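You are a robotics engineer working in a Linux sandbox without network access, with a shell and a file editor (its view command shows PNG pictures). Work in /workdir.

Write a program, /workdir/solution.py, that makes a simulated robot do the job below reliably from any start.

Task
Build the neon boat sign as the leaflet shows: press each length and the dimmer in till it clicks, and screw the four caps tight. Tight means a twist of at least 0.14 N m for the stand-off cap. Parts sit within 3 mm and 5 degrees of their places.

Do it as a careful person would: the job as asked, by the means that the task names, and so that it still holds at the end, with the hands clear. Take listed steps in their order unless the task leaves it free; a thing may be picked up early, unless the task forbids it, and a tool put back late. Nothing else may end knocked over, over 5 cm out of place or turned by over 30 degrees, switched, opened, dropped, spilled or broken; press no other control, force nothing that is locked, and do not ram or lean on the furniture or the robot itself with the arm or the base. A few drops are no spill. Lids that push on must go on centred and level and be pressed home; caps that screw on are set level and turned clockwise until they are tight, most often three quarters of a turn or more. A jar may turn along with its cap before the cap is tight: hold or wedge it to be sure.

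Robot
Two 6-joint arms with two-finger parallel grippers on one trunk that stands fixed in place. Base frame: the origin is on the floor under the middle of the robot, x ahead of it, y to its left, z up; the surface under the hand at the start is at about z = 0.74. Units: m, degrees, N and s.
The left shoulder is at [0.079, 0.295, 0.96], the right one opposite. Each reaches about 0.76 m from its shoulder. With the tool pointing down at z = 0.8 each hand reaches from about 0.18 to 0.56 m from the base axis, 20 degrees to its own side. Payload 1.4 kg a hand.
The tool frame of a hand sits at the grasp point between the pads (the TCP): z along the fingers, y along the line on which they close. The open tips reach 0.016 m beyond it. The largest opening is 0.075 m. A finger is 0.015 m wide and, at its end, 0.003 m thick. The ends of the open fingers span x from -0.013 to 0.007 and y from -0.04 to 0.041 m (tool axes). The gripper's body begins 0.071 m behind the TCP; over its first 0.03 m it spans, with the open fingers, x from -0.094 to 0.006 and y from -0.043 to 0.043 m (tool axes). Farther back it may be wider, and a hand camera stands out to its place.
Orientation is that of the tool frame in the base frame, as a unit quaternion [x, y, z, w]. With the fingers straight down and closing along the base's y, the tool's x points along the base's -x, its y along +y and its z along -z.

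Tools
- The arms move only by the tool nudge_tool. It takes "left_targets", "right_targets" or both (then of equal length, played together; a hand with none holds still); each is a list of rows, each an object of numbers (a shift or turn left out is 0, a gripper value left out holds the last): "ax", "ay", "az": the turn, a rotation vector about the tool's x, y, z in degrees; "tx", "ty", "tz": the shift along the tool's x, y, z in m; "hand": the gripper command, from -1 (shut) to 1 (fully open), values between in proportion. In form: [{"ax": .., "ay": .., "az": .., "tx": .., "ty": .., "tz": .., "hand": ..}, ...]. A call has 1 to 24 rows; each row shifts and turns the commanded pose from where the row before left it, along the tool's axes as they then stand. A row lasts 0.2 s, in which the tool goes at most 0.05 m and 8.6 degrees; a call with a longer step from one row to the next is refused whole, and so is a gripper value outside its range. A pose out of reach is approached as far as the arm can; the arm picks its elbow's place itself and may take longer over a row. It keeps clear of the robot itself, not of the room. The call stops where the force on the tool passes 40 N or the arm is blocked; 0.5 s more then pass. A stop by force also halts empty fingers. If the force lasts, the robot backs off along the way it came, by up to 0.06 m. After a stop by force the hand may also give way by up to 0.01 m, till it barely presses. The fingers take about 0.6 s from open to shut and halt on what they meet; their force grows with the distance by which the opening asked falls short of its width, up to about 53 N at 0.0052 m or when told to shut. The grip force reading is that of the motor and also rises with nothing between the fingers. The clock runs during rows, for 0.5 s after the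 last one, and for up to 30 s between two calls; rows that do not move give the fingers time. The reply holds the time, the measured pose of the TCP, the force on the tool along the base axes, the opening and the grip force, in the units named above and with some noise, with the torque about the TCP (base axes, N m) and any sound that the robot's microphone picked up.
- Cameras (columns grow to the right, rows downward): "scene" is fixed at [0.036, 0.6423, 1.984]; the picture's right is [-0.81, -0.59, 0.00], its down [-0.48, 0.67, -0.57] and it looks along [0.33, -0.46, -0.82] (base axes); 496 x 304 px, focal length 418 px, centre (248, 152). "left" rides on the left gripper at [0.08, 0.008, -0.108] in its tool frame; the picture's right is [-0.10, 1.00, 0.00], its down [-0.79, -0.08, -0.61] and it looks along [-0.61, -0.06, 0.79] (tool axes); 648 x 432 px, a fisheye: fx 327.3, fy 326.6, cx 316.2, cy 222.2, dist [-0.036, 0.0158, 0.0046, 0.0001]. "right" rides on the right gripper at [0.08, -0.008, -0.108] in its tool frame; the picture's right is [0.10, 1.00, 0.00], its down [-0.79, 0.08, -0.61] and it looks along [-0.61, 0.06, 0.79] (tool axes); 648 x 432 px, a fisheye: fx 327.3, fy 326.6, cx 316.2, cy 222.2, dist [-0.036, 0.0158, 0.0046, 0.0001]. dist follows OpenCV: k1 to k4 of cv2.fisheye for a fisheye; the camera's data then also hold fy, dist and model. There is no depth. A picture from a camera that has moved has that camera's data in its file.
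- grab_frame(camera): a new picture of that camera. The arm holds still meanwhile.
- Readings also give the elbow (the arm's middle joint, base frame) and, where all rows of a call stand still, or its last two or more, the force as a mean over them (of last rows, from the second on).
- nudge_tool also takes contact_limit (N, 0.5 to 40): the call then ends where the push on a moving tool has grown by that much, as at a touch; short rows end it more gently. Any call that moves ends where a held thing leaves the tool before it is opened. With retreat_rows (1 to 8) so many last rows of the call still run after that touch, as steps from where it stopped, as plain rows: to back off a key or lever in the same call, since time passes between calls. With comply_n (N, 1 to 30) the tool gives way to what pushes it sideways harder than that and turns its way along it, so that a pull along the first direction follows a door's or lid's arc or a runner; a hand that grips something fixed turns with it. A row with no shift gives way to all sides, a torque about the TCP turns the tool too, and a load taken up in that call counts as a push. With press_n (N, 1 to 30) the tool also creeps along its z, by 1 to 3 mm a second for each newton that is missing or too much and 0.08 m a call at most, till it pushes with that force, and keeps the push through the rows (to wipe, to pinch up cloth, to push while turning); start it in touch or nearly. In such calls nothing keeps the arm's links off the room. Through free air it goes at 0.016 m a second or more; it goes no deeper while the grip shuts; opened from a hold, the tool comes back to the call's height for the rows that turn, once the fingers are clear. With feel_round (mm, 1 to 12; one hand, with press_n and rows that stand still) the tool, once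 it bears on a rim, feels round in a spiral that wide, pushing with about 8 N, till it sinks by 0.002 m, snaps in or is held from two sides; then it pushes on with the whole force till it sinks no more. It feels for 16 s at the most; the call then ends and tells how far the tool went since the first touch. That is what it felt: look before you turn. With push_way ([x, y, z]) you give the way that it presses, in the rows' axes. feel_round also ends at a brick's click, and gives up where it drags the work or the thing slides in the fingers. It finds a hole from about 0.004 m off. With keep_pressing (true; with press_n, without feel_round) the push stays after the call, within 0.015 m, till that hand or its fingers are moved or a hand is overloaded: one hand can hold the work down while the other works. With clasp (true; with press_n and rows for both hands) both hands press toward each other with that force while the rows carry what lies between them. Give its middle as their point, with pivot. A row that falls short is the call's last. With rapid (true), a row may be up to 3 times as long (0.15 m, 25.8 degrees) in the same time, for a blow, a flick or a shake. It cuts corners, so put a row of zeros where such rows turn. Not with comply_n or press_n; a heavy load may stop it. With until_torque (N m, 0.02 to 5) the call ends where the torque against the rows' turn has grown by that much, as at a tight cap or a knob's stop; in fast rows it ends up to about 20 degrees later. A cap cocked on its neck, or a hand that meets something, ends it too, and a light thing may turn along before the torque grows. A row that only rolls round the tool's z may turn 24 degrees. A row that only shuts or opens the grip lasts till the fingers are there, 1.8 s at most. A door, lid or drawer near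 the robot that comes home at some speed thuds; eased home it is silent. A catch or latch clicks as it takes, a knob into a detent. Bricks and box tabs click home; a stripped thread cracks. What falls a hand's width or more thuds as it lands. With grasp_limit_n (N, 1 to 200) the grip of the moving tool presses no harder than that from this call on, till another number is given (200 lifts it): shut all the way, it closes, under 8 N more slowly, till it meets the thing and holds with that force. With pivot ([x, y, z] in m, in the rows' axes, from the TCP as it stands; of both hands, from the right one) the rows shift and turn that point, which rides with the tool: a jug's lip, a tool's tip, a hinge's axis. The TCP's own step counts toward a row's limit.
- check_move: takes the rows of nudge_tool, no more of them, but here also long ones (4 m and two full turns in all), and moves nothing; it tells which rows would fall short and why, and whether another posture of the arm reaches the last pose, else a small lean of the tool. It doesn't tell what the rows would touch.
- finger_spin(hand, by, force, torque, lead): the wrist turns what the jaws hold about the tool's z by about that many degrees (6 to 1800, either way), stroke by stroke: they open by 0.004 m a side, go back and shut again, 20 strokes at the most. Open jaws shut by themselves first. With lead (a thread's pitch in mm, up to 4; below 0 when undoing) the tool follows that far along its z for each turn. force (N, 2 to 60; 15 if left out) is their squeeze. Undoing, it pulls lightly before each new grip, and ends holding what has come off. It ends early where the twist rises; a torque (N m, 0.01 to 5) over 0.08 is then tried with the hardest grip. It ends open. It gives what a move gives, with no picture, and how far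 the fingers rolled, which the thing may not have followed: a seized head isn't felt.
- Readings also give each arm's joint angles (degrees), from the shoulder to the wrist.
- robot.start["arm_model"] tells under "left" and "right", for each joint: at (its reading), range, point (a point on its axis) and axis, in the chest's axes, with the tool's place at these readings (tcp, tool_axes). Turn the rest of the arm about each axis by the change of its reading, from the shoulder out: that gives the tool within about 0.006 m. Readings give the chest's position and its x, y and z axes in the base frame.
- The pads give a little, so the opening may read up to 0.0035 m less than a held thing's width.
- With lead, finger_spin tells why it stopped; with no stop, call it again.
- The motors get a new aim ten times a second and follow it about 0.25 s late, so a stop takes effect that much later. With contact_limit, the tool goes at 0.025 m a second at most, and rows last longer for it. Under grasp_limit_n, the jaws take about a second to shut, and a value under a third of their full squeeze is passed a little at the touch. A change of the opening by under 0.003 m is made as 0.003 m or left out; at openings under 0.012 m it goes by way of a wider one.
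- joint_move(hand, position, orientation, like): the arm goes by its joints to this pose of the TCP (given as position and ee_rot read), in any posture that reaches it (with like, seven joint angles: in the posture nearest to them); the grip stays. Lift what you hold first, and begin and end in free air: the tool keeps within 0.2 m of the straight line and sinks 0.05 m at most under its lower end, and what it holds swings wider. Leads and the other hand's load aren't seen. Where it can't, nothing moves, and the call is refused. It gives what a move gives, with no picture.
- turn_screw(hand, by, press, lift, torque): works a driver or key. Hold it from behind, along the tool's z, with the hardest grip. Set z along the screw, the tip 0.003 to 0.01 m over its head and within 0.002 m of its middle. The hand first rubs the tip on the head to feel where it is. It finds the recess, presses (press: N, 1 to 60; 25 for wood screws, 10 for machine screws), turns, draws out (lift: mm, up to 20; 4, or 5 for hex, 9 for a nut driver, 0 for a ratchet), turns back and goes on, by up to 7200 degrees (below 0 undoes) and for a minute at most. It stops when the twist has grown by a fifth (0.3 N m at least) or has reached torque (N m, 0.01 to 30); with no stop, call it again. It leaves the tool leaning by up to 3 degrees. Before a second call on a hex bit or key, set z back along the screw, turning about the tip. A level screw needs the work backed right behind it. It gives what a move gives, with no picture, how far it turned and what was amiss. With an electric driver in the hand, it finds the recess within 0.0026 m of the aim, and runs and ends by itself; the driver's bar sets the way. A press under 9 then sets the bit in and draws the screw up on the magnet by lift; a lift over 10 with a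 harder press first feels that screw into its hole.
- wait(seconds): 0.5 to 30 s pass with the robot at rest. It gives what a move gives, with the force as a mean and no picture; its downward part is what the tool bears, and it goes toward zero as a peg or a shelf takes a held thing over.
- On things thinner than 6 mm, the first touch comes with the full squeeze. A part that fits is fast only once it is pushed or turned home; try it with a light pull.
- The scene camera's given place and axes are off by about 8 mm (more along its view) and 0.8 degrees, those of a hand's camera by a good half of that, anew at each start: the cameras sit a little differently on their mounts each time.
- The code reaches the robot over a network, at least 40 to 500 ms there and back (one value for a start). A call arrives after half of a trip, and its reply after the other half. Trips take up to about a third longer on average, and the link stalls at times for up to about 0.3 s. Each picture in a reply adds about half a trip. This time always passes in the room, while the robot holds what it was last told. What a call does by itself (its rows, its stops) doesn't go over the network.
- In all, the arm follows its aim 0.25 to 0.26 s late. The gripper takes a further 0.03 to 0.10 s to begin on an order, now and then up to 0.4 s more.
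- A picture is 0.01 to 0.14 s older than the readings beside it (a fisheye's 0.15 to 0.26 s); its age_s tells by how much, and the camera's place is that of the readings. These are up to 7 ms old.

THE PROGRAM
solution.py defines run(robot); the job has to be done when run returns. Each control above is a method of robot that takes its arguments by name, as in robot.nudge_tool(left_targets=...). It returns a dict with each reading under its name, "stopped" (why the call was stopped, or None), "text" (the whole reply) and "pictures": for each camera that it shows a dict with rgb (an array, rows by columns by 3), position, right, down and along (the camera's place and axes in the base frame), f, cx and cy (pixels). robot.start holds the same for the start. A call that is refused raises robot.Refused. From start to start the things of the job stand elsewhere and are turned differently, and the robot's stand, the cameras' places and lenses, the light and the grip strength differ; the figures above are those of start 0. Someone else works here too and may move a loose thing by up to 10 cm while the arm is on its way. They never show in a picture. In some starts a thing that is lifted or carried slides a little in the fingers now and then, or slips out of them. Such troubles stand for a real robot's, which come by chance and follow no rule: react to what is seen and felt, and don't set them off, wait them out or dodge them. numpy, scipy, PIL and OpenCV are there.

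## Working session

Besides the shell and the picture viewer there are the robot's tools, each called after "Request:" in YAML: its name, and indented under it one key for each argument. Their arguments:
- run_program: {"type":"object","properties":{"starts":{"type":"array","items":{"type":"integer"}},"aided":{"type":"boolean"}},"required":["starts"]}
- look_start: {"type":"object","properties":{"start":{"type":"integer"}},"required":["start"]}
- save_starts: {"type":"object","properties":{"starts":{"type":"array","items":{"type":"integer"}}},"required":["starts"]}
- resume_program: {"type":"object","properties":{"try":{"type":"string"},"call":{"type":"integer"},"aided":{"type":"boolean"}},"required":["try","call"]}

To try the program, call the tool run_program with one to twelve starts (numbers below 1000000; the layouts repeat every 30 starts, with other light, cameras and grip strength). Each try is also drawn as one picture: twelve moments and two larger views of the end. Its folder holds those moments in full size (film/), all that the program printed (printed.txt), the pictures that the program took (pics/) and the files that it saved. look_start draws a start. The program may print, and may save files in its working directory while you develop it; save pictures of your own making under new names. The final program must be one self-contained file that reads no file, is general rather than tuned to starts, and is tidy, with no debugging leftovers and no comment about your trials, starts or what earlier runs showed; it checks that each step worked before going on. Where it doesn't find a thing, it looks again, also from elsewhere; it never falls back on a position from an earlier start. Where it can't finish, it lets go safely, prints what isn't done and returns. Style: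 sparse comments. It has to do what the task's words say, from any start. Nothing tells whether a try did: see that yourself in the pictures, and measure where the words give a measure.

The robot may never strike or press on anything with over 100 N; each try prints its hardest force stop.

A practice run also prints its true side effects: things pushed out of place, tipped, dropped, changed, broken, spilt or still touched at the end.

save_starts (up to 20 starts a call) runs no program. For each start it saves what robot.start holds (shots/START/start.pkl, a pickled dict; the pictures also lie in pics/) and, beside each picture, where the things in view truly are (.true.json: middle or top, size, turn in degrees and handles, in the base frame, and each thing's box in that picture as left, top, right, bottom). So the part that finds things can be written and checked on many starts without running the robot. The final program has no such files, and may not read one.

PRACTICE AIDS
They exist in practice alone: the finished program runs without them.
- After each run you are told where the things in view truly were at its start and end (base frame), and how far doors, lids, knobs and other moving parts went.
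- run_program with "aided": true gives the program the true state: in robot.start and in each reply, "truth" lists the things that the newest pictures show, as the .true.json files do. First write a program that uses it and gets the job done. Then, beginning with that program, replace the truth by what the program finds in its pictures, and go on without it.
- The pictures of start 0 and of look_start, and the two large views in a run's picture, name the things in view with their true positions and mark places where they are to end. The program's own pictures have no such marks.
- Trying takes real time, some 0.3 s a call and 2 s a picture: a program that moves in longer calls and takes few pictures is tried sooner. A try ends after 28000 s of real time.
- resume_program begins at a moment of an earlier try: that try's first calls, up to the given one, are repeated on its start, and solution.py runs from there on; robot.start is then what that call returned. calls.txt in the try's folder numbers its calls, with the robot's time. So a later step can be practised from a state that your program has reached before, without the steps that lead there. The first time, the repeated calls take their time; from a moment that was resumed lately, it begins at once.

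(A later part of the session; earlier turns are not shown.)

```bash
cd /workdir; cat src/80_work.py
```

```text
# ---------------------------------------------------------------- picking and placing

GRIP_FORCE = 45
IN_GRIP = (0.0012, 0.0008, 0.0012, 1.5, 1.5, 2.5)
SLID, CAP_SLID = (0.006, 0.004, 0.006, 10, 10, 5), (0.003, 0.003, 0.003, 3, 3, 1)


def way_out(tool):
    """Upward along the plane of the pads."""
    closing = tool[:3, 1]
    return unit(UP - closing * closing[2])


def fingertips(arm):
    return apply(arm.tool, (0, 0, 0.014))


class Handler(Cell):
    """Moves loose parts about."""

    def widest_opening(self, arm, tool, least):
        relief = Relief(self.bench)
        room = relief.clearance(arm, tool, least)
        for extra in (0.012, 0.008, 0.004):
            if all(relief.clearance(arm, tool, least + e) >= min(room, 0.001) for e in np.arange(0.002, extra + 0.003, 0.002)):
                return least + extra
        return least

    def confirm(self, thing, picture, fit):
        """Brings a part's pose up to date; if the fit does not show it, the part has to be found anew."""
        log('  spot',picture.number,thing.shape.name,fit.count,'%.2f'%fit.share,'sd %.1f'%(1000*np.sqrt(np.trace(fit.covariance[:2,:2]))),untwist(inv(thing.pose)@fit.pose)*S6) #dbg
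        raised = is_raised(thing.pose)
        if fit.share < (0.55 if raised else 0.7) or np.sqrt(np.trace(fit.covariance[:2, :2])) > (0.01 if raised else 0.0065):
            self.misses.append(thing.pose[:3, 3])
            self.bench.things.remove(thing)
            self.bench.note(picture)
            raise Trouble('the %s does not lie where it was seen' % thing.shape.name)
        thing.pose, thing.distance = settled(fit.pose), norm(fit.pose[:3, 3] - picture.camera[:3, 3])

    def find_foot(self, thing, contrary):
        """Looks at a length on its side from beside it, to tell its sharp-edged foot from its rounded top."""
        def rate_eyes(eyes):
            x, y, z = apply(inv(thing.pose), eyes).T
            return ((np.degrees(np.arctan2(abs(y), z)) - 43) / 6) ** 2 + (x / 0.12) ** 2

        middle = thing.pose[:3, 3]
        views = (self.view(self.nearest_arm(middle), middle, distance, room=0.02, rate_eyes=rate_eyes)
                 for distance in max(0.13 + thing.shape.radius, 0.18) + np.array([0, 0.04, 0.09]))
        picture = next(filter(None, views), None)
        if picture:
            facing = apply(inv(thing.pose), picture.camera[:3, 3])[1] > 0
            _, (_, toward), (_, away) = fit_resting(picture, thing.shape, thing.pose @ pose(turn(2, 0 if facing else 180)), WIDE)
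            log('  FOOT',picture.number,'eye',apply(inv(thing.pose),picture.camera[:3,3])*1000,[round(float(f.misfit*f.visible),1) for f in (toward,away)],contrary) #dbg
            fit = toward if shows_crease(picture, thing.shape, toward.pose) != contrary else away
            fit.share = max(toward.share, away.share)
            self.confirm(thing, picture, fit)
        thing.foot_known = True

    def overlook(self, arm, thing, tool):
        """Looks at a part from a little behind a pose of the hand; gives the picture and the part's pose as this arm sees it."""
        expected = thing.pose
        overlooks = np.r_[tool @ pose(None, np.outer((0.09, 0.07, 0.05), -UP)), [shifted(tool, HOVER * UP)]]
        self.travel(arm, [overlooks[np.isfinite(strain(arm, overlooks, 0)).argmax()]], WIDE_OPEN)
        picture = arm.look()
        ways = fit_resting(picture, thing.shape, expected, WIDE)
        log('  ways',[round(float(f.misfit*f.visible),1) for _,f in ways]) #dbg
        shape, fit = likeliest(ways)
        self.confirm(thing, picture, fit)
        if shape is not thing.shape:
            thing.shape, thing.foot_known = shape, False
            raise Trouble('the %s rests on another side than expected' % shape.name)
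        lies = pose(expected[:3, :3], fit.pose[:3, 3]) if shape.name == 'cap' else ways[shape is not shape.upright][1].pose
        thing.pose = settled(lies)
        return picture, lies

    def approach(self, move):
        """Brings the hand to just over a part, by two pictures; gives the part's pose as this arm sees it."""
        arm, thing, shape, planned = move.arm, move.thing, move.thing.shape, move.thing.pose
        first, lies = self.overlook(arm, thing, planned @ move.hold)
        if norm(apply(planned, shape.line) - apply(thing.pose, shape.line)).max() > 0.012:
            raise Trouble('the %s has moved' % shape.name)
        tool = lies @ move.hold
        opening = move.opening and self.widest_opening(arm, thing.pose @ move.hold, move.opening)
        way = way_out(tool)
        arm.glide(arm.joints(np.array([shifted(tool, 0.04 * way), arm.near(tool, 0.02 * way)])), opening)
        if is_raised(lies):
            fit = fit_shape([first, arm.look()], shape, lies, (0.006, 0.006, 0.006, 5, 5, 3), (12, 8, 5, 3))
        else:
            fit = fit_shape([arm.look()], shape, lies, (0.003, 0.003, 0.0015, 0.3, 0.3, 2), (8, 5, 3))
        log('  close',fit.count,'%.2f'%fit.share,untwist(inv(lies)@fit.pose)*S6,'open',opening,'z %.1f'%(1000*(fit.pose[2,3]-TABLE_Z))) #dbg
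        if fit.share < (0.45 if is_raised(lies) else 0.55):
            raise Trouble('the %s has moved' % shape.name)
        return fit.pose

    def roll_over(self, move):
        """Draws the shut fingertips across a length on its side, which tips it onto its foot."""
        arm, thing = move.arm, move.thing
        lies = self.approach(move)
        touch = lies @ move.hold
        arm.settle(arm.raised(touch, 0.006), arm.aiming_weights([fingertips(arm)]), 2)
        arm.sink_to(touch, 0.008)
        log('  touch miss',apply(inv(lies),arm.tool[:3,3])*1000-move.hold[:3,3]*1000,'F',arm.force) #dbg
        ending = shifted(touch, lies[:3, :3] @ DRAG)
        arm.glide(arm.joints(blend(shifted(touch, -0.008 * UP), shifted(ending, -0.005 * UP), 6)))
        log('  drag miss',apply(inv(lies),arm.tool[:3,3])*1000-move.hold[:3,3]*1000,'F',arm.force) #dbg
        self.bench.remove(thing)
        thing = Thing(thing.shape.upright, thing.pose @ pose(None, (0, 0.012, 0)))
        self.bench.things.append(thing)
        arm.glide(arm.joints(np.array([shifted(ending, lies[:3, 1] * 0.004 + 0.02 * UP), shifted(ending, HOVER * UP)])))
        self.overlook(arm, thing, shifted(touch, lies[:3, 1] * 0.006))
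        log('  ROLLED') #dbg

    def take(self, move):
        arm, thing = move.arm, move.thing
        tool = self.approach(move) @ move.hold
        arm.ease(tool)
        arm.settle(tool, tries=3)
        log('  grip miss',arm.miss(tool)*S6) #dbg
        if norm(arm.miss(tool)[:3]) > (0.009 if is_raised(thing.pose) else 0.006):
            raise Trouble('the fingers do not get round the %s' % thing.shape.name)
        along_pads = untwist(inv(tool) @ arm.tool) * (1, 0, 1, 0, 1, 0)
        self.grasp = self.first_grasp = move.squared @ twist(along_pads)
        arm.grip(0, grasp_limit_n=GRIP_FORCE)
        if not self.fills_grip(arm, thing.shape):
            raise Trouble('the fingers have missed the %s' % thing.shape.name)
        self.bench.remove(thing)
        self.held = thing
        arm.glide(arm.joints(np.array([shifted(arm.tool, HOVER * UP)])))
        self.check_hold(arm, arm.look())

    def fills_grip(self, arm, shape):
        return max(shape.width - 0.011, 0.003) < arm.width < shape.width + 0.004

    def check_hold(self, arm, picture):
        """Finds how the part sits in the fingers; gives its pose and its shape as squashed by them."""
        def attempt(scale, spreads, reaches):
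            shape = held.squashed(self.grasp, scale)
            return fit_shape([picture], shape, arm.tool @ inv(self.first_grasp), spreads, reaches,
                             apply(self.grasp, (0, 0, 0.012)), arm.tool @ inv(self.grasp)), shape

        def doubt(attempted):
            return 4 * attempted[0].misfit * attempted[0].visible + attempted[0].surprise

        held = self.held.shape
        if not self.fills_grip(arm, held):
            raise Trouble('the %s has slipped out' % held.name)
        squash = (arm.width + 0.0008) / held.width
        scales = (1,) if held.name == 'cap' else (1, 0.96, 0.92) if squash > 0.85 else squash + np.array([0, -0.04, 0.04])
        wide = CAP_SLID if held.name == 'cap' else SLID
        SHOTS[-1].update(held=held.name,grasp=self.grasp,first=self.first_grasp,side=held is not held.upright) #dbg
        best = min((attempt(s, IN_GRIP, r) for s in scales for r in ((4, 3, 3), (10, 6, 4, 3, 3))), key=doubt)
        slid = min((attempt(s, wide, (18, 14, 10, 6, 4, 3, 3)) for s in scales), key=doubt)
        log('  hold',picture.number,'w %.1f'%(arm.width*1000),best[0].count,'%.2f %.2f'%(best[0].share,slid[0].share),'doubt %.0f %.0f'%(doubt(best),doubt(slid)),untwist(self.first_grasp@inv(arm.tool)@best[0].pose)*S6) #dbg
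        if doubt(slid) < doubt(best) - 40 and (slid[0].share > best[0].share + 0.08 or best[0].surprise > 40):
            log('  SLID',untwist(self.first_grasp@inv(arm.tool)@slid[0].pose)*S6) #dbg
            best, self.first_grasp = slid, inv(slid[0].pose) @ arm.tool
        self.grasp = inv(best[0].pose) @ arm.tool
        return best[0].pose, best[1]

    def back_out(self, arm):
        tool, way = arm.tool, way_out(arm.tool)
        arm.ease(shifted(tool, 0.008 * way))
        arm.glide(arm.joints(np.array([shifted(tool, 0.016 * way), shifted(tool, 0.016 * way + 0.026 * UP)])))

    def let_go(self, arm, opening):
        self.held = None
        arm.grip(opening)
        self.back_out(arm)

    def put(self, arm, spot):
        thing = self.held
        tool = spot @ set_down(thing.shape, self.grasp)
        self.travel(arm, [shifted(tool, HOVER * UP), arm.near(tool, 0.016 * UP)])
        self.check_hold(arm, arm.look())
        tool = spot @ set_down(thing.shape, self.grasp)
        arm.ease(shifted(tool, -0.006 * UP))
        log('  put miss',arm.miss(tool)*S6,'F',arm.force) #dbg
        if arm.miss(tool)[2] < -0.008:
            raise Trouble('something is in the way of the %s' % thing.shape.name)
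        lies = arm.tool @ inv(self.grasp)
        thing.pose, thing.distance = flat_pose(*lies[:2, 3], TABLE_Z, yaw_of(lies)), 0.6
        self.bench.things.append(thing)
        self.let_go(arm, thing.shape.width + 0.012)

    def set_aside(self, arm):
        """Puts what the hand holds on a free spot of the table."""
        shape = self.held.shape
        spots, crowded = self.bench.free_spots(shape)
        tools = spots @ set_down(shape, self.grasp)
        cost = crowded + strain(arm, tools) + 3 * norm(tools[:, :3, 3] - arm.tool[:3, 3]) + self.random.random(len(tools)) / 2
        best = np.argsort(cost)[:min(np.isfinite(cost).sum(), 300)]
        best = best[Relief(self.bench).clearance(arm, shifted(tools[best], 0.004 * UP), shape.width + 0.012) > 0]
        if not len(best):
            raise Trouble('there is no room for the %s' % shape.name)
        self.put(arm, spots[best[0]])


# ---------------------------------------------------------------- fitting parts to the board

PRESSES = (13, 19, 26, 34)
ENTRY = 0.007  # how far over its seat a part meets the clips' lead-ins
ON_TOP, IN_CLIPS = 0.008, 0.004  # and how far over it the part rests on the clips, and between them
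NUDGES = (0, -0.0017, 0.0017, -0.0032, 0.0032)


def key_points(place):
    """Where a part has to go in: at its ends and its clips."""
    return np.r_[place.shape.line[[0, -1]], np.c_[place.clips, np.zeros(len(place.clips))]]


class Fitter(Handler):
    def sight(self, arm, board):
        """Finds the held part and the board in one picture; gives the board's pose as this arm sees it."""
        picture = arm.look()
        held = [self.check_hold(arm, picture)] if self.held else []
        SHOTS[-1].update(board=board,states=[p.state for p in self.bench.places]) #dbg
        fit = fit_board(picture, self.bench.places, board, (0.004, 0.004, 0.003, 1, 1, 1), (8, 5, 3, 3), held)
        log('  board',picture.number,fit.count,'%.2f'%fit.share,untwist(inv(board)@fit.pose)*S6,'sd',np.sqrt(np.diag(fit.covariance))[:3]*1000) #dbg
        if fit.share < 0.5:
            self.board_in_doubt = True
            raise Trouble('the board is not where it was')
        return fit.pose

    def come_over(self, arm, tool, height, opening=None):
        """Goes to this far over a pose on the board, and notes if the board has shifted."""
        board = self.bench.board
        self.travel(arm, [shifted(board @ tool, HOVER * UP), arm.raised(shifted(board @ tool, ENTRY * UP), height - ENTRY)], opening)
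        seen = self.sight(arm, board)
        if norm((seen @ tool - board @ tool)[:2, 3]) > 0.003:
            log('  BOARD SHIFTED') #dbg
            self.calibration.move_board(seen)
        return seen

    def hover(self, arm, seat):
        """The pose from which the shoulder lowers the held part into the lead-ins, just clear of the clips."""
        entry = shifted(seat @ self.grasp, ENTRY * UP)
        lowest = apply(arm.raised(entry, 0.01) @ inv(self.grasp), self.held.shape.points)[:, 2].min()
        return arm.raised(entry, 0.01 + seat[2, 3] - SEAT_HEIGHT + CLIP_HEIGHT + 0.005 - lowest)

    def line_up(self, arm, place, board, seat):
        weights = arm.aiming_weights(apply(arm.tool @ inv(self.grasp), key_points(place)))
        arm.settle(self.hover(arm, board @ seat), weights, 2.5, 2)
        board = self.sight(arm, board)
        arm.settle(self.hover(arm, board @ seat), weights, 1.5, 5)
        log('  hover miss',arm.miss(self.hover(arm, board@seat))*S6,'worst %.1f'%abs(weights@arm.miss(self.hover(arm, board@seat))).max()) #dbg
        return board

    def gauge(self, arm, place, board, seat):
        """Looks how far the held part's ends and clip points are from their places; gives the board's pose too."""
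        points = key_points(place)
        if arm.clicked:
            return board, 0 * points
        board = self.sight(arm, board)
        off = apply(inv(board) @ arm.tool @ inv(self.grasp), points) - apply(seat, points)
        log('  off',off.T.ravel()*1000,'F',arm.force,true_of(self.robot,place.shape.name)) #dbg
        return board, off

    def press(self, arm):
        """Presses harder and harder till the click, then eases off."""
        rest = arm.aim
        try:
            for force in PRESSES:
                if not arm.push(fingertips(arm), force) or arm.clicked:
                    break
        except Trouble:
            pass
        arm.jump(rest)

    def seat(self, arm, places):
        """Lowers the held part into the first place that it fits, and presses it in; a cap is only set on its stud."""
        place, shape = places[0], self.held.shape
        cost, seat, short = (a[0] for a in rate_seats(self.bench, Relief(self.bench), arm, place, self.grasp[None]))
        if not np.isfinite(cost):
            raise Trouble('the %s cannot be seated from this grip' % shape.name)
        seat = inv(self.bench.board) @ seat
        board, arm.sound = self.come_over(arm, seat @ self.grasp, 0.023), ''
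        nudges = [0, *NUDGES]
        for attempt, nudge in enumerate(nudges):
            ray = (fingertips(arm) - apply(arm.tool, arm.mount[:3, 3])) @ board[:3, :3]
            aimed = shifted(seat, nudge * unit(ray * (1, 1, 0)))
            board = self.line_up(arm, place, board, aimed)
            if shape.name == 'wave' and arm.width < 0.009 and len(places) > 1:  # it fills the grip only over its own place
                log('  WRONG TWIN') #dbg
                self.held.misfits.append(place)
                return self.seat(arm, places[1:])
            arm.sink_to(board @ seat @ self.grasp, 0.001 if shape.name == 'cap' else -0.003)
            board, off = self.gauge(arm, place, board, seat)
            if shape.name != 'cap' and not arm.clicked and off[:, 2].mean() < max(0.007, short + 0.0025):
                self.press(arm)
                log('  PRESSED',shape.name,arm.clicked,'short %.1f'%(short*1000)) #dbg
                board, off = self.gauge(arm, place, board, seat)
            if off[:, 2].max() < (0.005 if shape.name == 'cap' else 0.006):
                place.state, place.part, place.turned = 'seated' if arm.clicked else 'loose', self.held, 0
                self.let_go(arm, self.widest_opening(arm, self.bench.board @ inv(board) @ arm.tool, shape.width + 0.006))
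                log('  end',self.robot.time) #dbg
                return
            if attempt == 0:  # heights and distances along the line of sight err together
                nudges[1] = np.clip((off[:, 2].mean() - ON_TOP) * norm(ray[:2]) / ray[2], -0.003, 0.003)
            arm.sink_to(self.hover(arm, board @ aimed), 0)
        raise Trouble('the %s does not go into its place' % shape.name)

    def press_from_above(self, place):
        """Presses a part that lies loose between its clips with the fingertips; if it will not click, it is to be taken out."""
        for opening, frame in ways_to_press(place):
            holds, cost = pokes(opening)
            tools, relief = self.bench.board @ place.seat @ frame @ holds, Relief(self.bench)
            costs = {arm: cost + rate(relief, arm, shifted(tools, MM * UP), opening) for arm in self.arms.values()}
            move = cheapest(Move('press', c.min(), arm, None, place.seat @ frame @ holds[c.argmin()])
                            for arm, c in ((a, c + weakness(a, tools, np.isfinite(c))) for a, c in costs.items()))
            if not move:
                continue
            arm, touch = move.arm, shifted(move.hold, IN_CLIPS * UP)
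            log('TOP',place.shape.name,arm.hand,opening,frame[:2,3]*1000,'cost %.1f'%move.cost,'tilt %.0f'%angle_between(touch[:3,2],-UP),'t',self.robot.time,'call',self.robot.count) #dbg
            board, arm.sound = self.come_over(arm, touch, 0.016, opening), ''
            arm.settle(arm.raised(board @ touch, 0.007), arm.aiming_weights([fingertips(arm)]), 2)
            arm.sink_to(board @ touch, 0.005)
            log('  touch',(apply(inv(board),arm.tool[:3,3])-move.hold[:3,3])*1000,'F',arm.force) #dbg
            if not arm.clicked:
                self.press(arm)
            if arm.clicked:
                place.state = 'seated'
            log('  PRESSED',place.shape.name,arm.clicked) #dbg
            arm.glide(arm.joints(np.array([arm.raised(arm.tool, 0.015), shifted(arm.tool, HOVER * UP)])))
            if arm.clicked:
                return
        place.state, lies = 'empty', shifted(self.bench.board @ place.seat, IN_CLIPS * UP)
        self.bench.things.append(Thing(place.shape, lies, misfits=[*place.part.misfits, place]))
        raise Trouble('the %s does not click' % place.shape.name)
```

```bash
cd /workdir; cat src/40_arm.py src/70_hands.py
```

```text
# ---------------------------------------------------------------- the arms

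# Joint offsets (degrees), then shift and turn of the arm's root and of its flange.
ERROR_MEAN = np.r_[np.zeros(8), -0.003, 0, -0.014, np.zeros(7)]
ERROR_SPREAD = np.r_[0.4, 0.6, 0.6, 2.5, 2, 0.7, np.array([9, 4, 3]) * MM, np.radians([0.2, 0.5, 0.5]),
                     np.array([8, 5, 7]) * MM, np.radians([0.7, 0.9, 4.5])]
SAG = np.array([0, 0.045, 0.022, 0.254, 0.607, 0])  # degrees per N m
BACKLASH = np.array([0.177, 0.097, 0.035, 0.057, 0.108, 0.066])
STIFFNESS = np.radians([80, 80, 80, 10, 10, 10])  # N m per degree
BIAS = np.array([0, -0.22, 0.05, -0.2, 0.04, 0])  # the middle of a joint's friction, degrees
JITTER = np.array([0.06, 0.14, 0.22, 0.13, 0.08, 0.1])  # how exactly a joint stops after a run
STICK = np.array([0.12, 0.17, 0.5, 0.15, 0.16, 0.1])  # and after a small step
LOW, HIGH = np.array([-100, -70, -68, -84, -78, -113]), np.array([100, 108, 74, 84, 78, 113])
ACROSS = 72  # how far an arm may swing in front of the trunk
SUBSETS, SHOULDER = grid(*[(0, 1)] * 6), np.eye(6)[1]
MOST_LEAD = 9.9  # a joint that is led farther counts as blocked
PUSHES = grid(*[np.linspace(-0.35, 0.35, 15)] * 2, (-1,))
TOLERANCE = np.array([0.0005, 0.0005, 0.0012])
LOOSE = np.diag(1 / np.r_[0.001, 0.001, 0.001, np.radians([2.5, 2.5, 2])])


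def sag(hand, q):
    torque = weight_torque(hand, q)
    return SAG * torque + np.array([0, 0, 0, 0.16, 0, 0]) * np.tanh(torque / 0.1)


def true_tool(hand, errors, sagged):
    root = pose(None, arm_root(hand))
    return root @ twist(errors[6:12]) @ inv(root) @ forward(hand, sagged + errors[:6]) @ twist(errors[12:])


class Arm:
    """One arm: knows its true pose from its calibration, and steers its joints through their friction."""

    def __init__(self, robot, hand):
        self.robot, self.hand = robot, hand
        self.errors, self.mount, self.gain = ERROR_MEAN.copy(), MOUNT[hand], np.ones(3)
        self.aim, self.adrift, self.sound = read_joints(hand, robot.start), True, ''
        self.low, self.high, self.trails = LOW.copy(), HIGH.copy(), np.zeros((2, 6, 3)).tolist()
        (self.low if hand == 'left' else self.high)[0] = -SIDE[hand] * ACROSS
        self.read(robot.start)

    def band(self, q):
        """How far a joint's reading trails its aim."""
        load = abs(weight_torque(self.hand, q))
        return np.array([0.35, 0.06, 1.1, 1.12, 1.03, 0.8]) + load * (0, 0.15, 0, 0, 0, 0)

    def read(self, reply):
        reading = read_joints(self.hand, reply)
        self.q = reading - BACKLASH * np.clip(1.3 * (self.aim - reading) / self.band(reading), -1, 1)
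        self.width, self.force = reply[self.hand + '_width'], np.array(reply[self.hand + '_ft_force'])
        self.reply = reply

    def tool_at(self, q):
        return true_tool(self.hand, self.errors, q + sag(self.hand, q))

    @property
    def tool(self):
        return self.tool_at(self.q)

    @property
    def clicked(self):
        return 'snap' in self.sound

    def sagged_joints(self, tools):
        root = pose(None, arm_root(self.hand))
        nominal = (root @ inv(twist(self.errors[6:12])) @ inv(root)) @ tools @ inv(twist(self.errors[12:]))
        return inverse(self.hand, nominal) - self.errors[:6]

    def joints(self, tools):
        """Joint angles for true tool poses; NaN for those out of reach."""
        sagged = self.sagged_joints(tools)
        q = sagged - sag(self.hand, sagged - sag(self.hand, sagged))
        q[~np.all((q > self.low) & (q < self.high), -1)] = np.nan
        return q

    def near(self, tool, offset):
        """The shifted pose, leaned so that the sticky elbow need not turn on the way between the two."""
        q = self.sagged_joints(tool)
        leans = Rotation.from_rotvec(np.outer(np.linspace(-0.06, 0.06, 41), turn(2, np.nan_to_num(q[0]))[:, 1]))
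        tools = pose(leans.as_matrix() @ tool[:3, :3], tool[:3, 3] + offset)
        bend = abs(self.joints(tools)[:, 2] - self.joints(tool)[2])
        return shifted(tool, offset) if np.isnan(bend).all() else tools[np.nanargmin(bend)]

    def send(self, aims, opening=None, opening_row=0, **options):
        """Plays joint aims as rows. A call that is cut short raises Trouble."""
        if self.adrift:
            self.jump(self.aim)
        rows, last = [], self.aim
        for aim in aims:
            for count in range(1, 200):
                poses = forward(self.hand, np.linspace(last, aim, count + 1))
                steps = untwist(inv(poses[:-1]) @ poses[1:])
                if norm(steps[:, :3]).max() < 0.048 and norm(steps[:, 3:]).max() < np.radians(8.4):
                    break
            rows += [dict(zip(('tx', 'ty', 'tz', 'ax', 'ay', 'az'), map(float, (*s[:3], *np.degrees(s[3:]))))) for s in steps]
            last = aim
        if opening is not None:
            rows[opening_row]['hand'] = float(np.clip(2 * opening / WIDE_OPEN - 1, -1, 1))
        self.aim = last
        for first in range(0, len(rows), 24):
            try:
                reply = self.robot.nudge_tool(**{self.hand + '_targets': rows[first:first + 24]}, **options)
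            except self.robot.Refused as refusal:
                reply = dict(self.reply, stopped=str(refusal), text='')
            self.sound += reply['text']
            if reply['stopped'] or 'out of reach' in reply['text']:
                self.aim, self.adrift = read_joints(self.hand, reply), True
                self.read(reply)
                raise Trouble(reply['stopped'] or 'a pose is out of reach')
        self.read(reply)

    def jump(self, q):
        """Moves by an absolute command, which also makes the aim known again."""
        tool, side = forward(self.hand, q), SIDE[self.hand]
        like = [-side * q[0], q[1], 0, q[2] + 90, q[3], side * q[4] + 90, -side * q[5]]
        self.adrift = False
        try:
            reply = self.robot.joint_move(hand=self.hand, position=tool[:3, 3].tolist(), like=[float(a) for a in like],
                                          orientation=Rotation.from_matrix(tool[:3, :3]).as_quat().tolist())
        except self.robot.Refused:
            return
        self.aim = q
        self.sound += reply['text']
        self.read(reply)

    def lead(self, q, way):
        """The aim, less the angle, at which joints that turn this way come to rest."""
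        back, forth = np.array([[np.median(seen[-25:]) for seen in side] for side in self.trails])
        return BIAS + way * (self.band(q) + BACKLASH) + (1 - way) / 2 * back + (1 + way) / 2 * forth

    def learn_friction(self, step):
        trail = self.aim - self.q - BIAS - np.sign(step) * (self.band(self.q) + BACKLASH)
        for j in np.flatnonzero((abs(step) > 1.2) & (abs(trail) < 0.8)):
            self.trails[int(step[j] > 0)][j].append(trail[j])

    def glide(self, path, opening=None, **options):
        """Follows joint poses, each joint led by its friction, and slows down at the end."""
        if not len(path) or np.isnan(path).any():
            raise Trouble('a pose is out of reach')
        aims, last, lead = [], self.q, self.aim - self.q
        for q in path:
            lead = np.where(abs(q - last) > 0.3, self.lead(q, np.sign(q - last)), lead)
            aims.append(q + lead)
            last, step = q, q - last
        longest = max(abs(step).max(), 0.1)
        ending = [aims[-1] - step * rest / longest for rest in (5, 2, 0.6, 0, 0) if rest < longest]
        self.send(aims[:-1] + ending, opening, **options)
        self.learn_friction(step)
        self.adrift = abs(self.q - last).max() > 2.5
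        if self.adrift: log('  ADRIFT',self.q-last) #dbg

    def miss(self, tool, q=None):
        now = self.tool_at(self.q if q is None else q)
        return np.r_[tool[:3, 3] - now[:3, 3], Rotation.from_matrix(tool[:3, :3] @ now[:3, :3].T).as_rotvec()]

    def step_to(self, tool, weights):
        """A joint move to a nearby pose, leaving still those joints whose jitter would do more harm than good."""
        def solve(parts, miss):
            return np.linalg.solve(np.swapaxes(parts, -1, -2) @ parts + np.eye(6) * 0.01, (miss @ parts)[..., None])[..., 0]

        jac, miss = weights @ np.radians(jacobian(self.hand, self.q)), weights @ self.miss(tool)
        steps = solve(jac * SUBSETS[:, None], miss)
        jitter = np.where(abs(steps) > 1.2, JITTER, STICK) * SUBSETS * norm(jac.T)
        best = (norm(steps @ jac.T - miss) ** 2 + norm(jitter) ** 2).argmin()
        step = steps[best] + solve(jac * SUBSETS[best], weights @ self.miss(tool, self.q + steps[best]))
        return step * SUBSETS[best]

    def creep(self, step):
        """A short, slow move: takes up the slack in the joints that have to turn, then turns them together."""
        if not np.all((self.q + step > self.low - 2) & (self.q + step < self.high + 2)):
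            raise Trouble('a pose is out of reach')
        way, middle = np.sign(step), self.lead(self.q, 0)
        start = self.q + np.where(way == 0, middle + 0.85 * (self.aim - self.q - middle), self.lead(self.q, way))
        start = np.where((way * (self.aim - start) > 0) & (abs(step) < 0.5), self.aim, start)
        aims = np.linspace(start, start + step, int(abs(step).max() / 1.2) + 2)
        self.send([*aims[int(abs(start - self.aim).max() < 0.6):], aims[-1]])
        self.learn_friction(step)

    def ease(self, tool, weights=LOOSE):
        self.creep(self.step_to(tool, weights))

    def settle(self, tool, weights=LOOSE, within=1.8, tries=4):
        """Creeps up on a nearby pose, till the weighted miss is small enough."""
        for _ in range(tries):
            if abs(weights @ self.miss(tool)).max() < within or not self.step_to(tool, weights).any():
                break
            self.ease(tool, weights)

    def nod(self, q, depth):
        """The turn of the shoulder alone that lowers the tool so far: the one move that keeps to its line."""
        return SHOULDER * np.degrees(depth / -jacobian(self.hand, q)[2, 1])

    def raised(self, tool, height):
        q = self.joints(tool)
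        if np.isnan(q).any():
            raise Trouble('a pose is out of reach')
        return self.tool_at(q - self.nod(q, height))

    def sink_to(self, tool, beyond):
        self.creep(self.nod(self.q, beyond - self.miss(tool)[2]))

    def aiming_weights(self, points):
        """Weighs a miss by what it does to these points, and hardly at all along the way that the shoulder lowers them."""
        levers = np.asarray(points) - self.tool[:3, 3]
        shifts = [np.c_[np.eye(3), np.cross(np.eye(3), lever).T] / TOLERANCE[:, None] for lever in levers]
        weights = np.concatenate(shifts + [np.eye(6)[3:] / np.radians(2)])
        way = unit(weights @ jacobian(self.hand, self.q)[:, 1])
        return weights - 0.7 * np.outer(way, way @ weights)

    def pushes(self, q, point, slants=PUSHES):
        """For pushes of various slants: the joints' leads for each newton downward, and the most newtons to be had."""
        leads = slants @ jacobian(self.hand, q, point)[..., :3, :] / STIFFNESS
        return leads, MOST_LEAD / abs(leads).max(-1)

    def push(self, point, force):
        """Bears down on what the hand touches, at a slant if need be; tells whether the joints had that much to give."""
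        leads, most = self.pushes(self.q, point)
        best = (np.minimum(most, force) - 8 * norm(PUSHES[:, :2]) ** 2).argmax()
        aim = self.q + leads[best] * min(most[best], force)
        self.send([*np.linspace(self.aim, aim, int(abs(aim - self.aim).max() / 2.5) + 2)[1:], aim])
        log('    push %.0f of %.0f slant'%(force,most[best]),PUSHES[best,:2],'F',self.force,'lead',self.aim-self.q,'w %.1f'%(self.width*1000),'snap' in self.sound) #dbg
        return most[best] >= force

    def grip(self, opening, **options):
        """Takes the strain off the joints, then moves the fingers."""
        try:
            self.send([self.q + self.lead(self.q, 0)] * 2, opening, -1, **options)
        except Trouble:
            self.send([self.aim], opening, **options)

    def look(self):
        reply = self.robot.grab_frame(camera=self.hand)
        shot, self.sound = reply['pictures'][self.hand], self.sound + reply['text']
        self.gain = table_gain(shot['rgb'], self.gain)
        picture = Picture(shot, self.gain, self.mount, self.width)
        picture.q, picture.hand = self.q, self.hand
        picture.place(self.tool)
        return picture


class Calibration:
    """Finds the arms' errors and the board's place from pictures of the board."""

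    def __init__(self, arms):
        self.arms, self.views, self.board = arms, [], flat_pose(0.45, 0, BOARD_Z, 90)

    def add(self, picture, fit):
        if not self.views:
            self.board = flat_pose(*fit.pose[:2, 3], BOARD_Z, yaw_of(fit.pose))
        floor = np.diag(np.r_[[0.0003] * 3, np.radians([0.07] * 3)] ** 2)
        weight = np.linalg.cholesky(np.linalg.inv(np.linalg.inv(fit.information + np.eye(6) * 10) + floor)).T
        self.views.append([picture.hand, picture.q + sag(picture.hand, picture.q), inv(fit.pose) @ picture.camera, weight])
        self.solve(3 if len(self.views) < 20 else 1)

    def move_board(self, seen):
        board = flat_pose(*seen[:2, 3], BOARD_Z, yaw_of(seen))
        for view in self.views:
            view[2] = inv(board) @ self.board @ view[2]
        self.board = board

    def solve(self, rounds):
        groups = {hand: [np.array(c) for c in zip(*(v[1:] for v in self.views if v[0] == hand))] for hand in self.arms}

        def misses(hand, errors, board):
            q, cameras, weights = groups[hand]
            seen = cameras @ inv(self.arms[hand].mount)
            modelled = inv(flat_pose(*board[:2], BOARD_Z, board[2])) @ true_tool(hand, errors, q)
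            spin = Rotation.from_matrix(modelled[:, :3, :3] @ np.swapaxes(seen[:, :3, :3], 1, 2)).as_rotvec()
            return (weights @ np.c_[modelled[:, :3, 3] - seen[:, :3, 3], spin][..., None])[..., 0]

        spread = np.r_[ERROR_SPREAD, ERROR_SPREAD, 0.1, 0.1, 20]
        for _ in range(rounds):
            x = np.concatenate([arm.errors for arm in self.arms.values()] + [self.board[:2, 3], [yaw_of(self.board)]])
            normal, gradient = np.eye(39), (x - np.r_[ERROR_MEAN, ERROR_MEAN, x[36:]]) / spread
            for number, hand in enumerate(self.arms):
                if not groups[hand]:
                    continue
                own = np.r_[18 * number:18 * number + 18, 36:39]
                values = np.array([misses(hand, v[:18], v[18:]) for v in x[own] + np.r_[[np.zeros(21)], np.diag(spread[own]) * 1e-4]])
                trust = np.repeat(1 / (1 + norm(values[0]) ** 2 / 100), 6)
                jac = (values[1:] - values[0]).reshape(21, -1) / 1e-4
                normal[np.ix_(own, own)] += (jac * trust) @ jac.T
                gradient[own] += (jac * trust) @ values[0].ravel()
            x -= np.linalg.solve(normal, gradient) * spread
            for number, arm in enumerate(self.arms.values()):
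                arm.errors = x[18 * number:18 * number + 18]
            self.board = flat_pose(*x[36:38], BOARD_Z, x[38])
# ---------------------------------------------------------------- getting about and looking

HOME = np.array([0.0, 5, 5, 75, 0, 0])
GAZE = unit(np.array([0, -0.2, 1]))  # toward the free part of a hand's picture
VIEW_ANGLES = grid(np.arange(-90, 91, 15), np.arange(-30, 46, 7.5), np.arange(-24, 25, 12))


class Cell:
    """Both arms at the bench."""

    def __init__(self, robot):
        self.robot, self.arms = robot, {hand: Arm(robot, hand) for hand in SIDE}
        self.calibration = Calibration(self.arms)
        self.bench = Bench(self.calibration)
        self.busy, self.held, self.grasp, self.first_grasp = self.arms['left'], None, None, None
        self.board_in_doubt, self.misses, self.random = False, [], np.random.default_rng(0)

    def load(self, tools):
        return apply(tools @ inv(self.grasp), self.held.shape.points[::7])

    def route(self, arm, goal):
        """A joint path that keeps the hand and its load off the things on the table."""
        def room(q):
            tools = arm.tool_at(q)
            below = relief.clearance(arm, tools, arm.width)
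            return np.minimum(below, relief.room_below(relief.fine, self.load(tools))) if self.held else below

        relief = Relief(self.bench)
        ends = np.array([arm.q, goal])
        first, last = np.minimum(room(ends) - 0.004, 0.03)
        for drawn in sorted(grid(*[(0, 0.2, 0.5, 1)] * 2), key=sum):
            path = np.r_[ends[:1], ends + drawn[:, None] * (HOME - ends) * (0, 1, 1, 1, 1, 0), ends[1:]]
            legs = [room(np.linspace(a, b, int(abs(b - a).max() / 2) + 2)).min() for a, b in zip(path, path[1:])]
            if legs[0] > first and legs[1] > min(max(first, last) + 0.03 * drawn.any(), 0.03) and legs[2] > last:
                break
        return [b for a, b in zip(path, path[1:]) if abs(b - a).max() > 0.01] or [goal]

    def park(self, arm):
        parked = HOME + (60 * SIDE[arm.hand], 0, 0, 0, 0, 0)
        if abs(arm.q - parked).max() > 5:
            arm.glide(self.route(arm, parked))

    def travel(self, arm, tools, opening=None):
        """Goes to the first of the poses and on through the others, with the other arm out of the way."""
        goals = arm.joints(np.array(tools))
        if np.isnan(goals).any():
            raise Trouble('a pose is out of reach')
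        self.busy = arm
        for other in self.arms.values():
            if other is not arm:
                self.park(other)
        arm.glide([*self.route(arm, goals[0]), *goals[1:]], opening)

    def view(self, arm, point, distance, wish=(0, -10, 0), room=0.04, rate_eyes=None):
        """Takes a picture of a point, with the tool's heading, pitch and roll near those wished for."""
        point = np.array(point, float)
        away = point - arm_root(arm.hand)
        heading, pitch, roll = VIEW_ANGLES.T
        rot = turn(2, np.degrees(np.arctan2(away[1], away[0])) + heading) @ turn(1, -pitch) @ turn(0, roll) @ DOWN @ arm.mount[:3, :3]
        eyes = point - distance * rot @ GAZE
        tools = pose(rot, eyes) @ inv(arm.mount)
        cost = strain(arm, tools, 0) + norm((VIEW_ANGLES - wish) / (45, 20, 20)) ** 2 + (rate_eyes(eyes) if rate_eyes else 0)
        cost[clearances(Relief(self.bench), arm, tools, WIDE_OPEN, np.isfinite(cost)) < room] = np.inf
        if not np.isfinite(cost.min()):
            return None
        self.travel(arm, [tools[cost.argmin()]], None if self.held else WIDE_OPEN)
        return arm.look()

    def nearest_arm(self, point):
        return self.arms['left' if point[1] > 0 else 'right']

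    def survey(self):
        """Looks over the table, and calibrates each camera on its fingers and each arm on the board."""
        pictures = []
        for arm in self.arms.values():
            side = SIDE[arm.hand]
            spots = ((0.36, 0.55), (0.6, 0.55), (0.6, 0.27), (0.33, 0.25), (0.3, 0), (0.47, 0))
            own = [p for p in (self.view(arm, (x, side * y, TABLE_Z), 0.37) for x, y in spots) if p]
            self.find_mount(arm, own)
            self.calibrate(arm, own)
            pictures += own
        for picture in pictures:
            picture.place(self.arms[picture.hand].tool_at(picture.q))
            self.bench.note(picture)

    def find_mount(self, arm, pictures):
        """Finds the camera on the hand; if the fingers do not stand out, it looks at them over more of the table."""
        for x, y in grid((0.55, 0.45, 0.65), (0.45, 0.3, 0.6)):
            mount = fit_mount(arm.hand, pictures) if pictures else None
            if mount is not None:
                arm.mount = mount
                for picture in pictures:
                    picture.set_mount(mount)
                return
            pictures += filter(None, [self.view(arm, (x, SIDE[arm.hand] * y, TABLE_Z), 0.2)])
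        raise Trouble('the %s camera does not show the fingers' % arm.hand)

    def add_board_view(self, picture):
        """Finds the board near where it is expected, or else anywhere."""
        picture.place(self.arms[picture.hand].tool_at(picture.q))
        fit = self.calibration.views and find_board_near(picture, self.bench.places, [self.bench.board])
        fit = fit or search_board(picture, self.bench.places)
        if fit:
            self.calibration.add(picture, fit)
        return bool(fit)

    def board_views(self, arm):
        for heading, x, y in grid((0, 40), (0.45, 0.38, 0.52), (-0.05, -0.18, 0.08)):
            picture = self.view(arm, (x, y, TABLE_Z), 0.34, (SIDE[arm.hand] * heading, -10, 0))
            if picture:
                yield picture
        raise Trouble('the board is nowhere to be seen')

    def find_board_again(self, arm):
        for picture in self.board_views(arm):
            fit = search_board(picture, self.bench.places)
            closer = fit and self.view(arm, fit.pose[:3, 3], 0.25)
            fit = closer and find_board_near(closer, self.bench.places, [fit.pose])
            if fit:
                self.calibration.move_board(fit.pose)
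                self.board_in_doubt = False
                self.bench.note(picture)
                return

    def calibrate(self, arm, pictures):
        side = SIDE[arm.hand]
        if not sum(self.add_board_view(p) for p in pictures[:-4:-1]):
            any(map(self.add_board_view, self.board_views(arm)))
        wishes = (((0, 0), (-50, 0, 0)), ((0.05, 0.05), (0, 25, 20)), ((0.03, -0.07), (0, 20, -20)),
                  ((-0.06, -0.04), (50, -10, 0)), ((-0.05, 0.07), (0, -15, 0)), ((0.02, 0.08), (70, 5, 0)))
        for (x, y), wish in wishes:
            picture = self.view(arm, self.bench.board[:3, 3] + (x, side * y, 0), 0.22, wish)
            if picture:
                self.add_board_view(picture)
```

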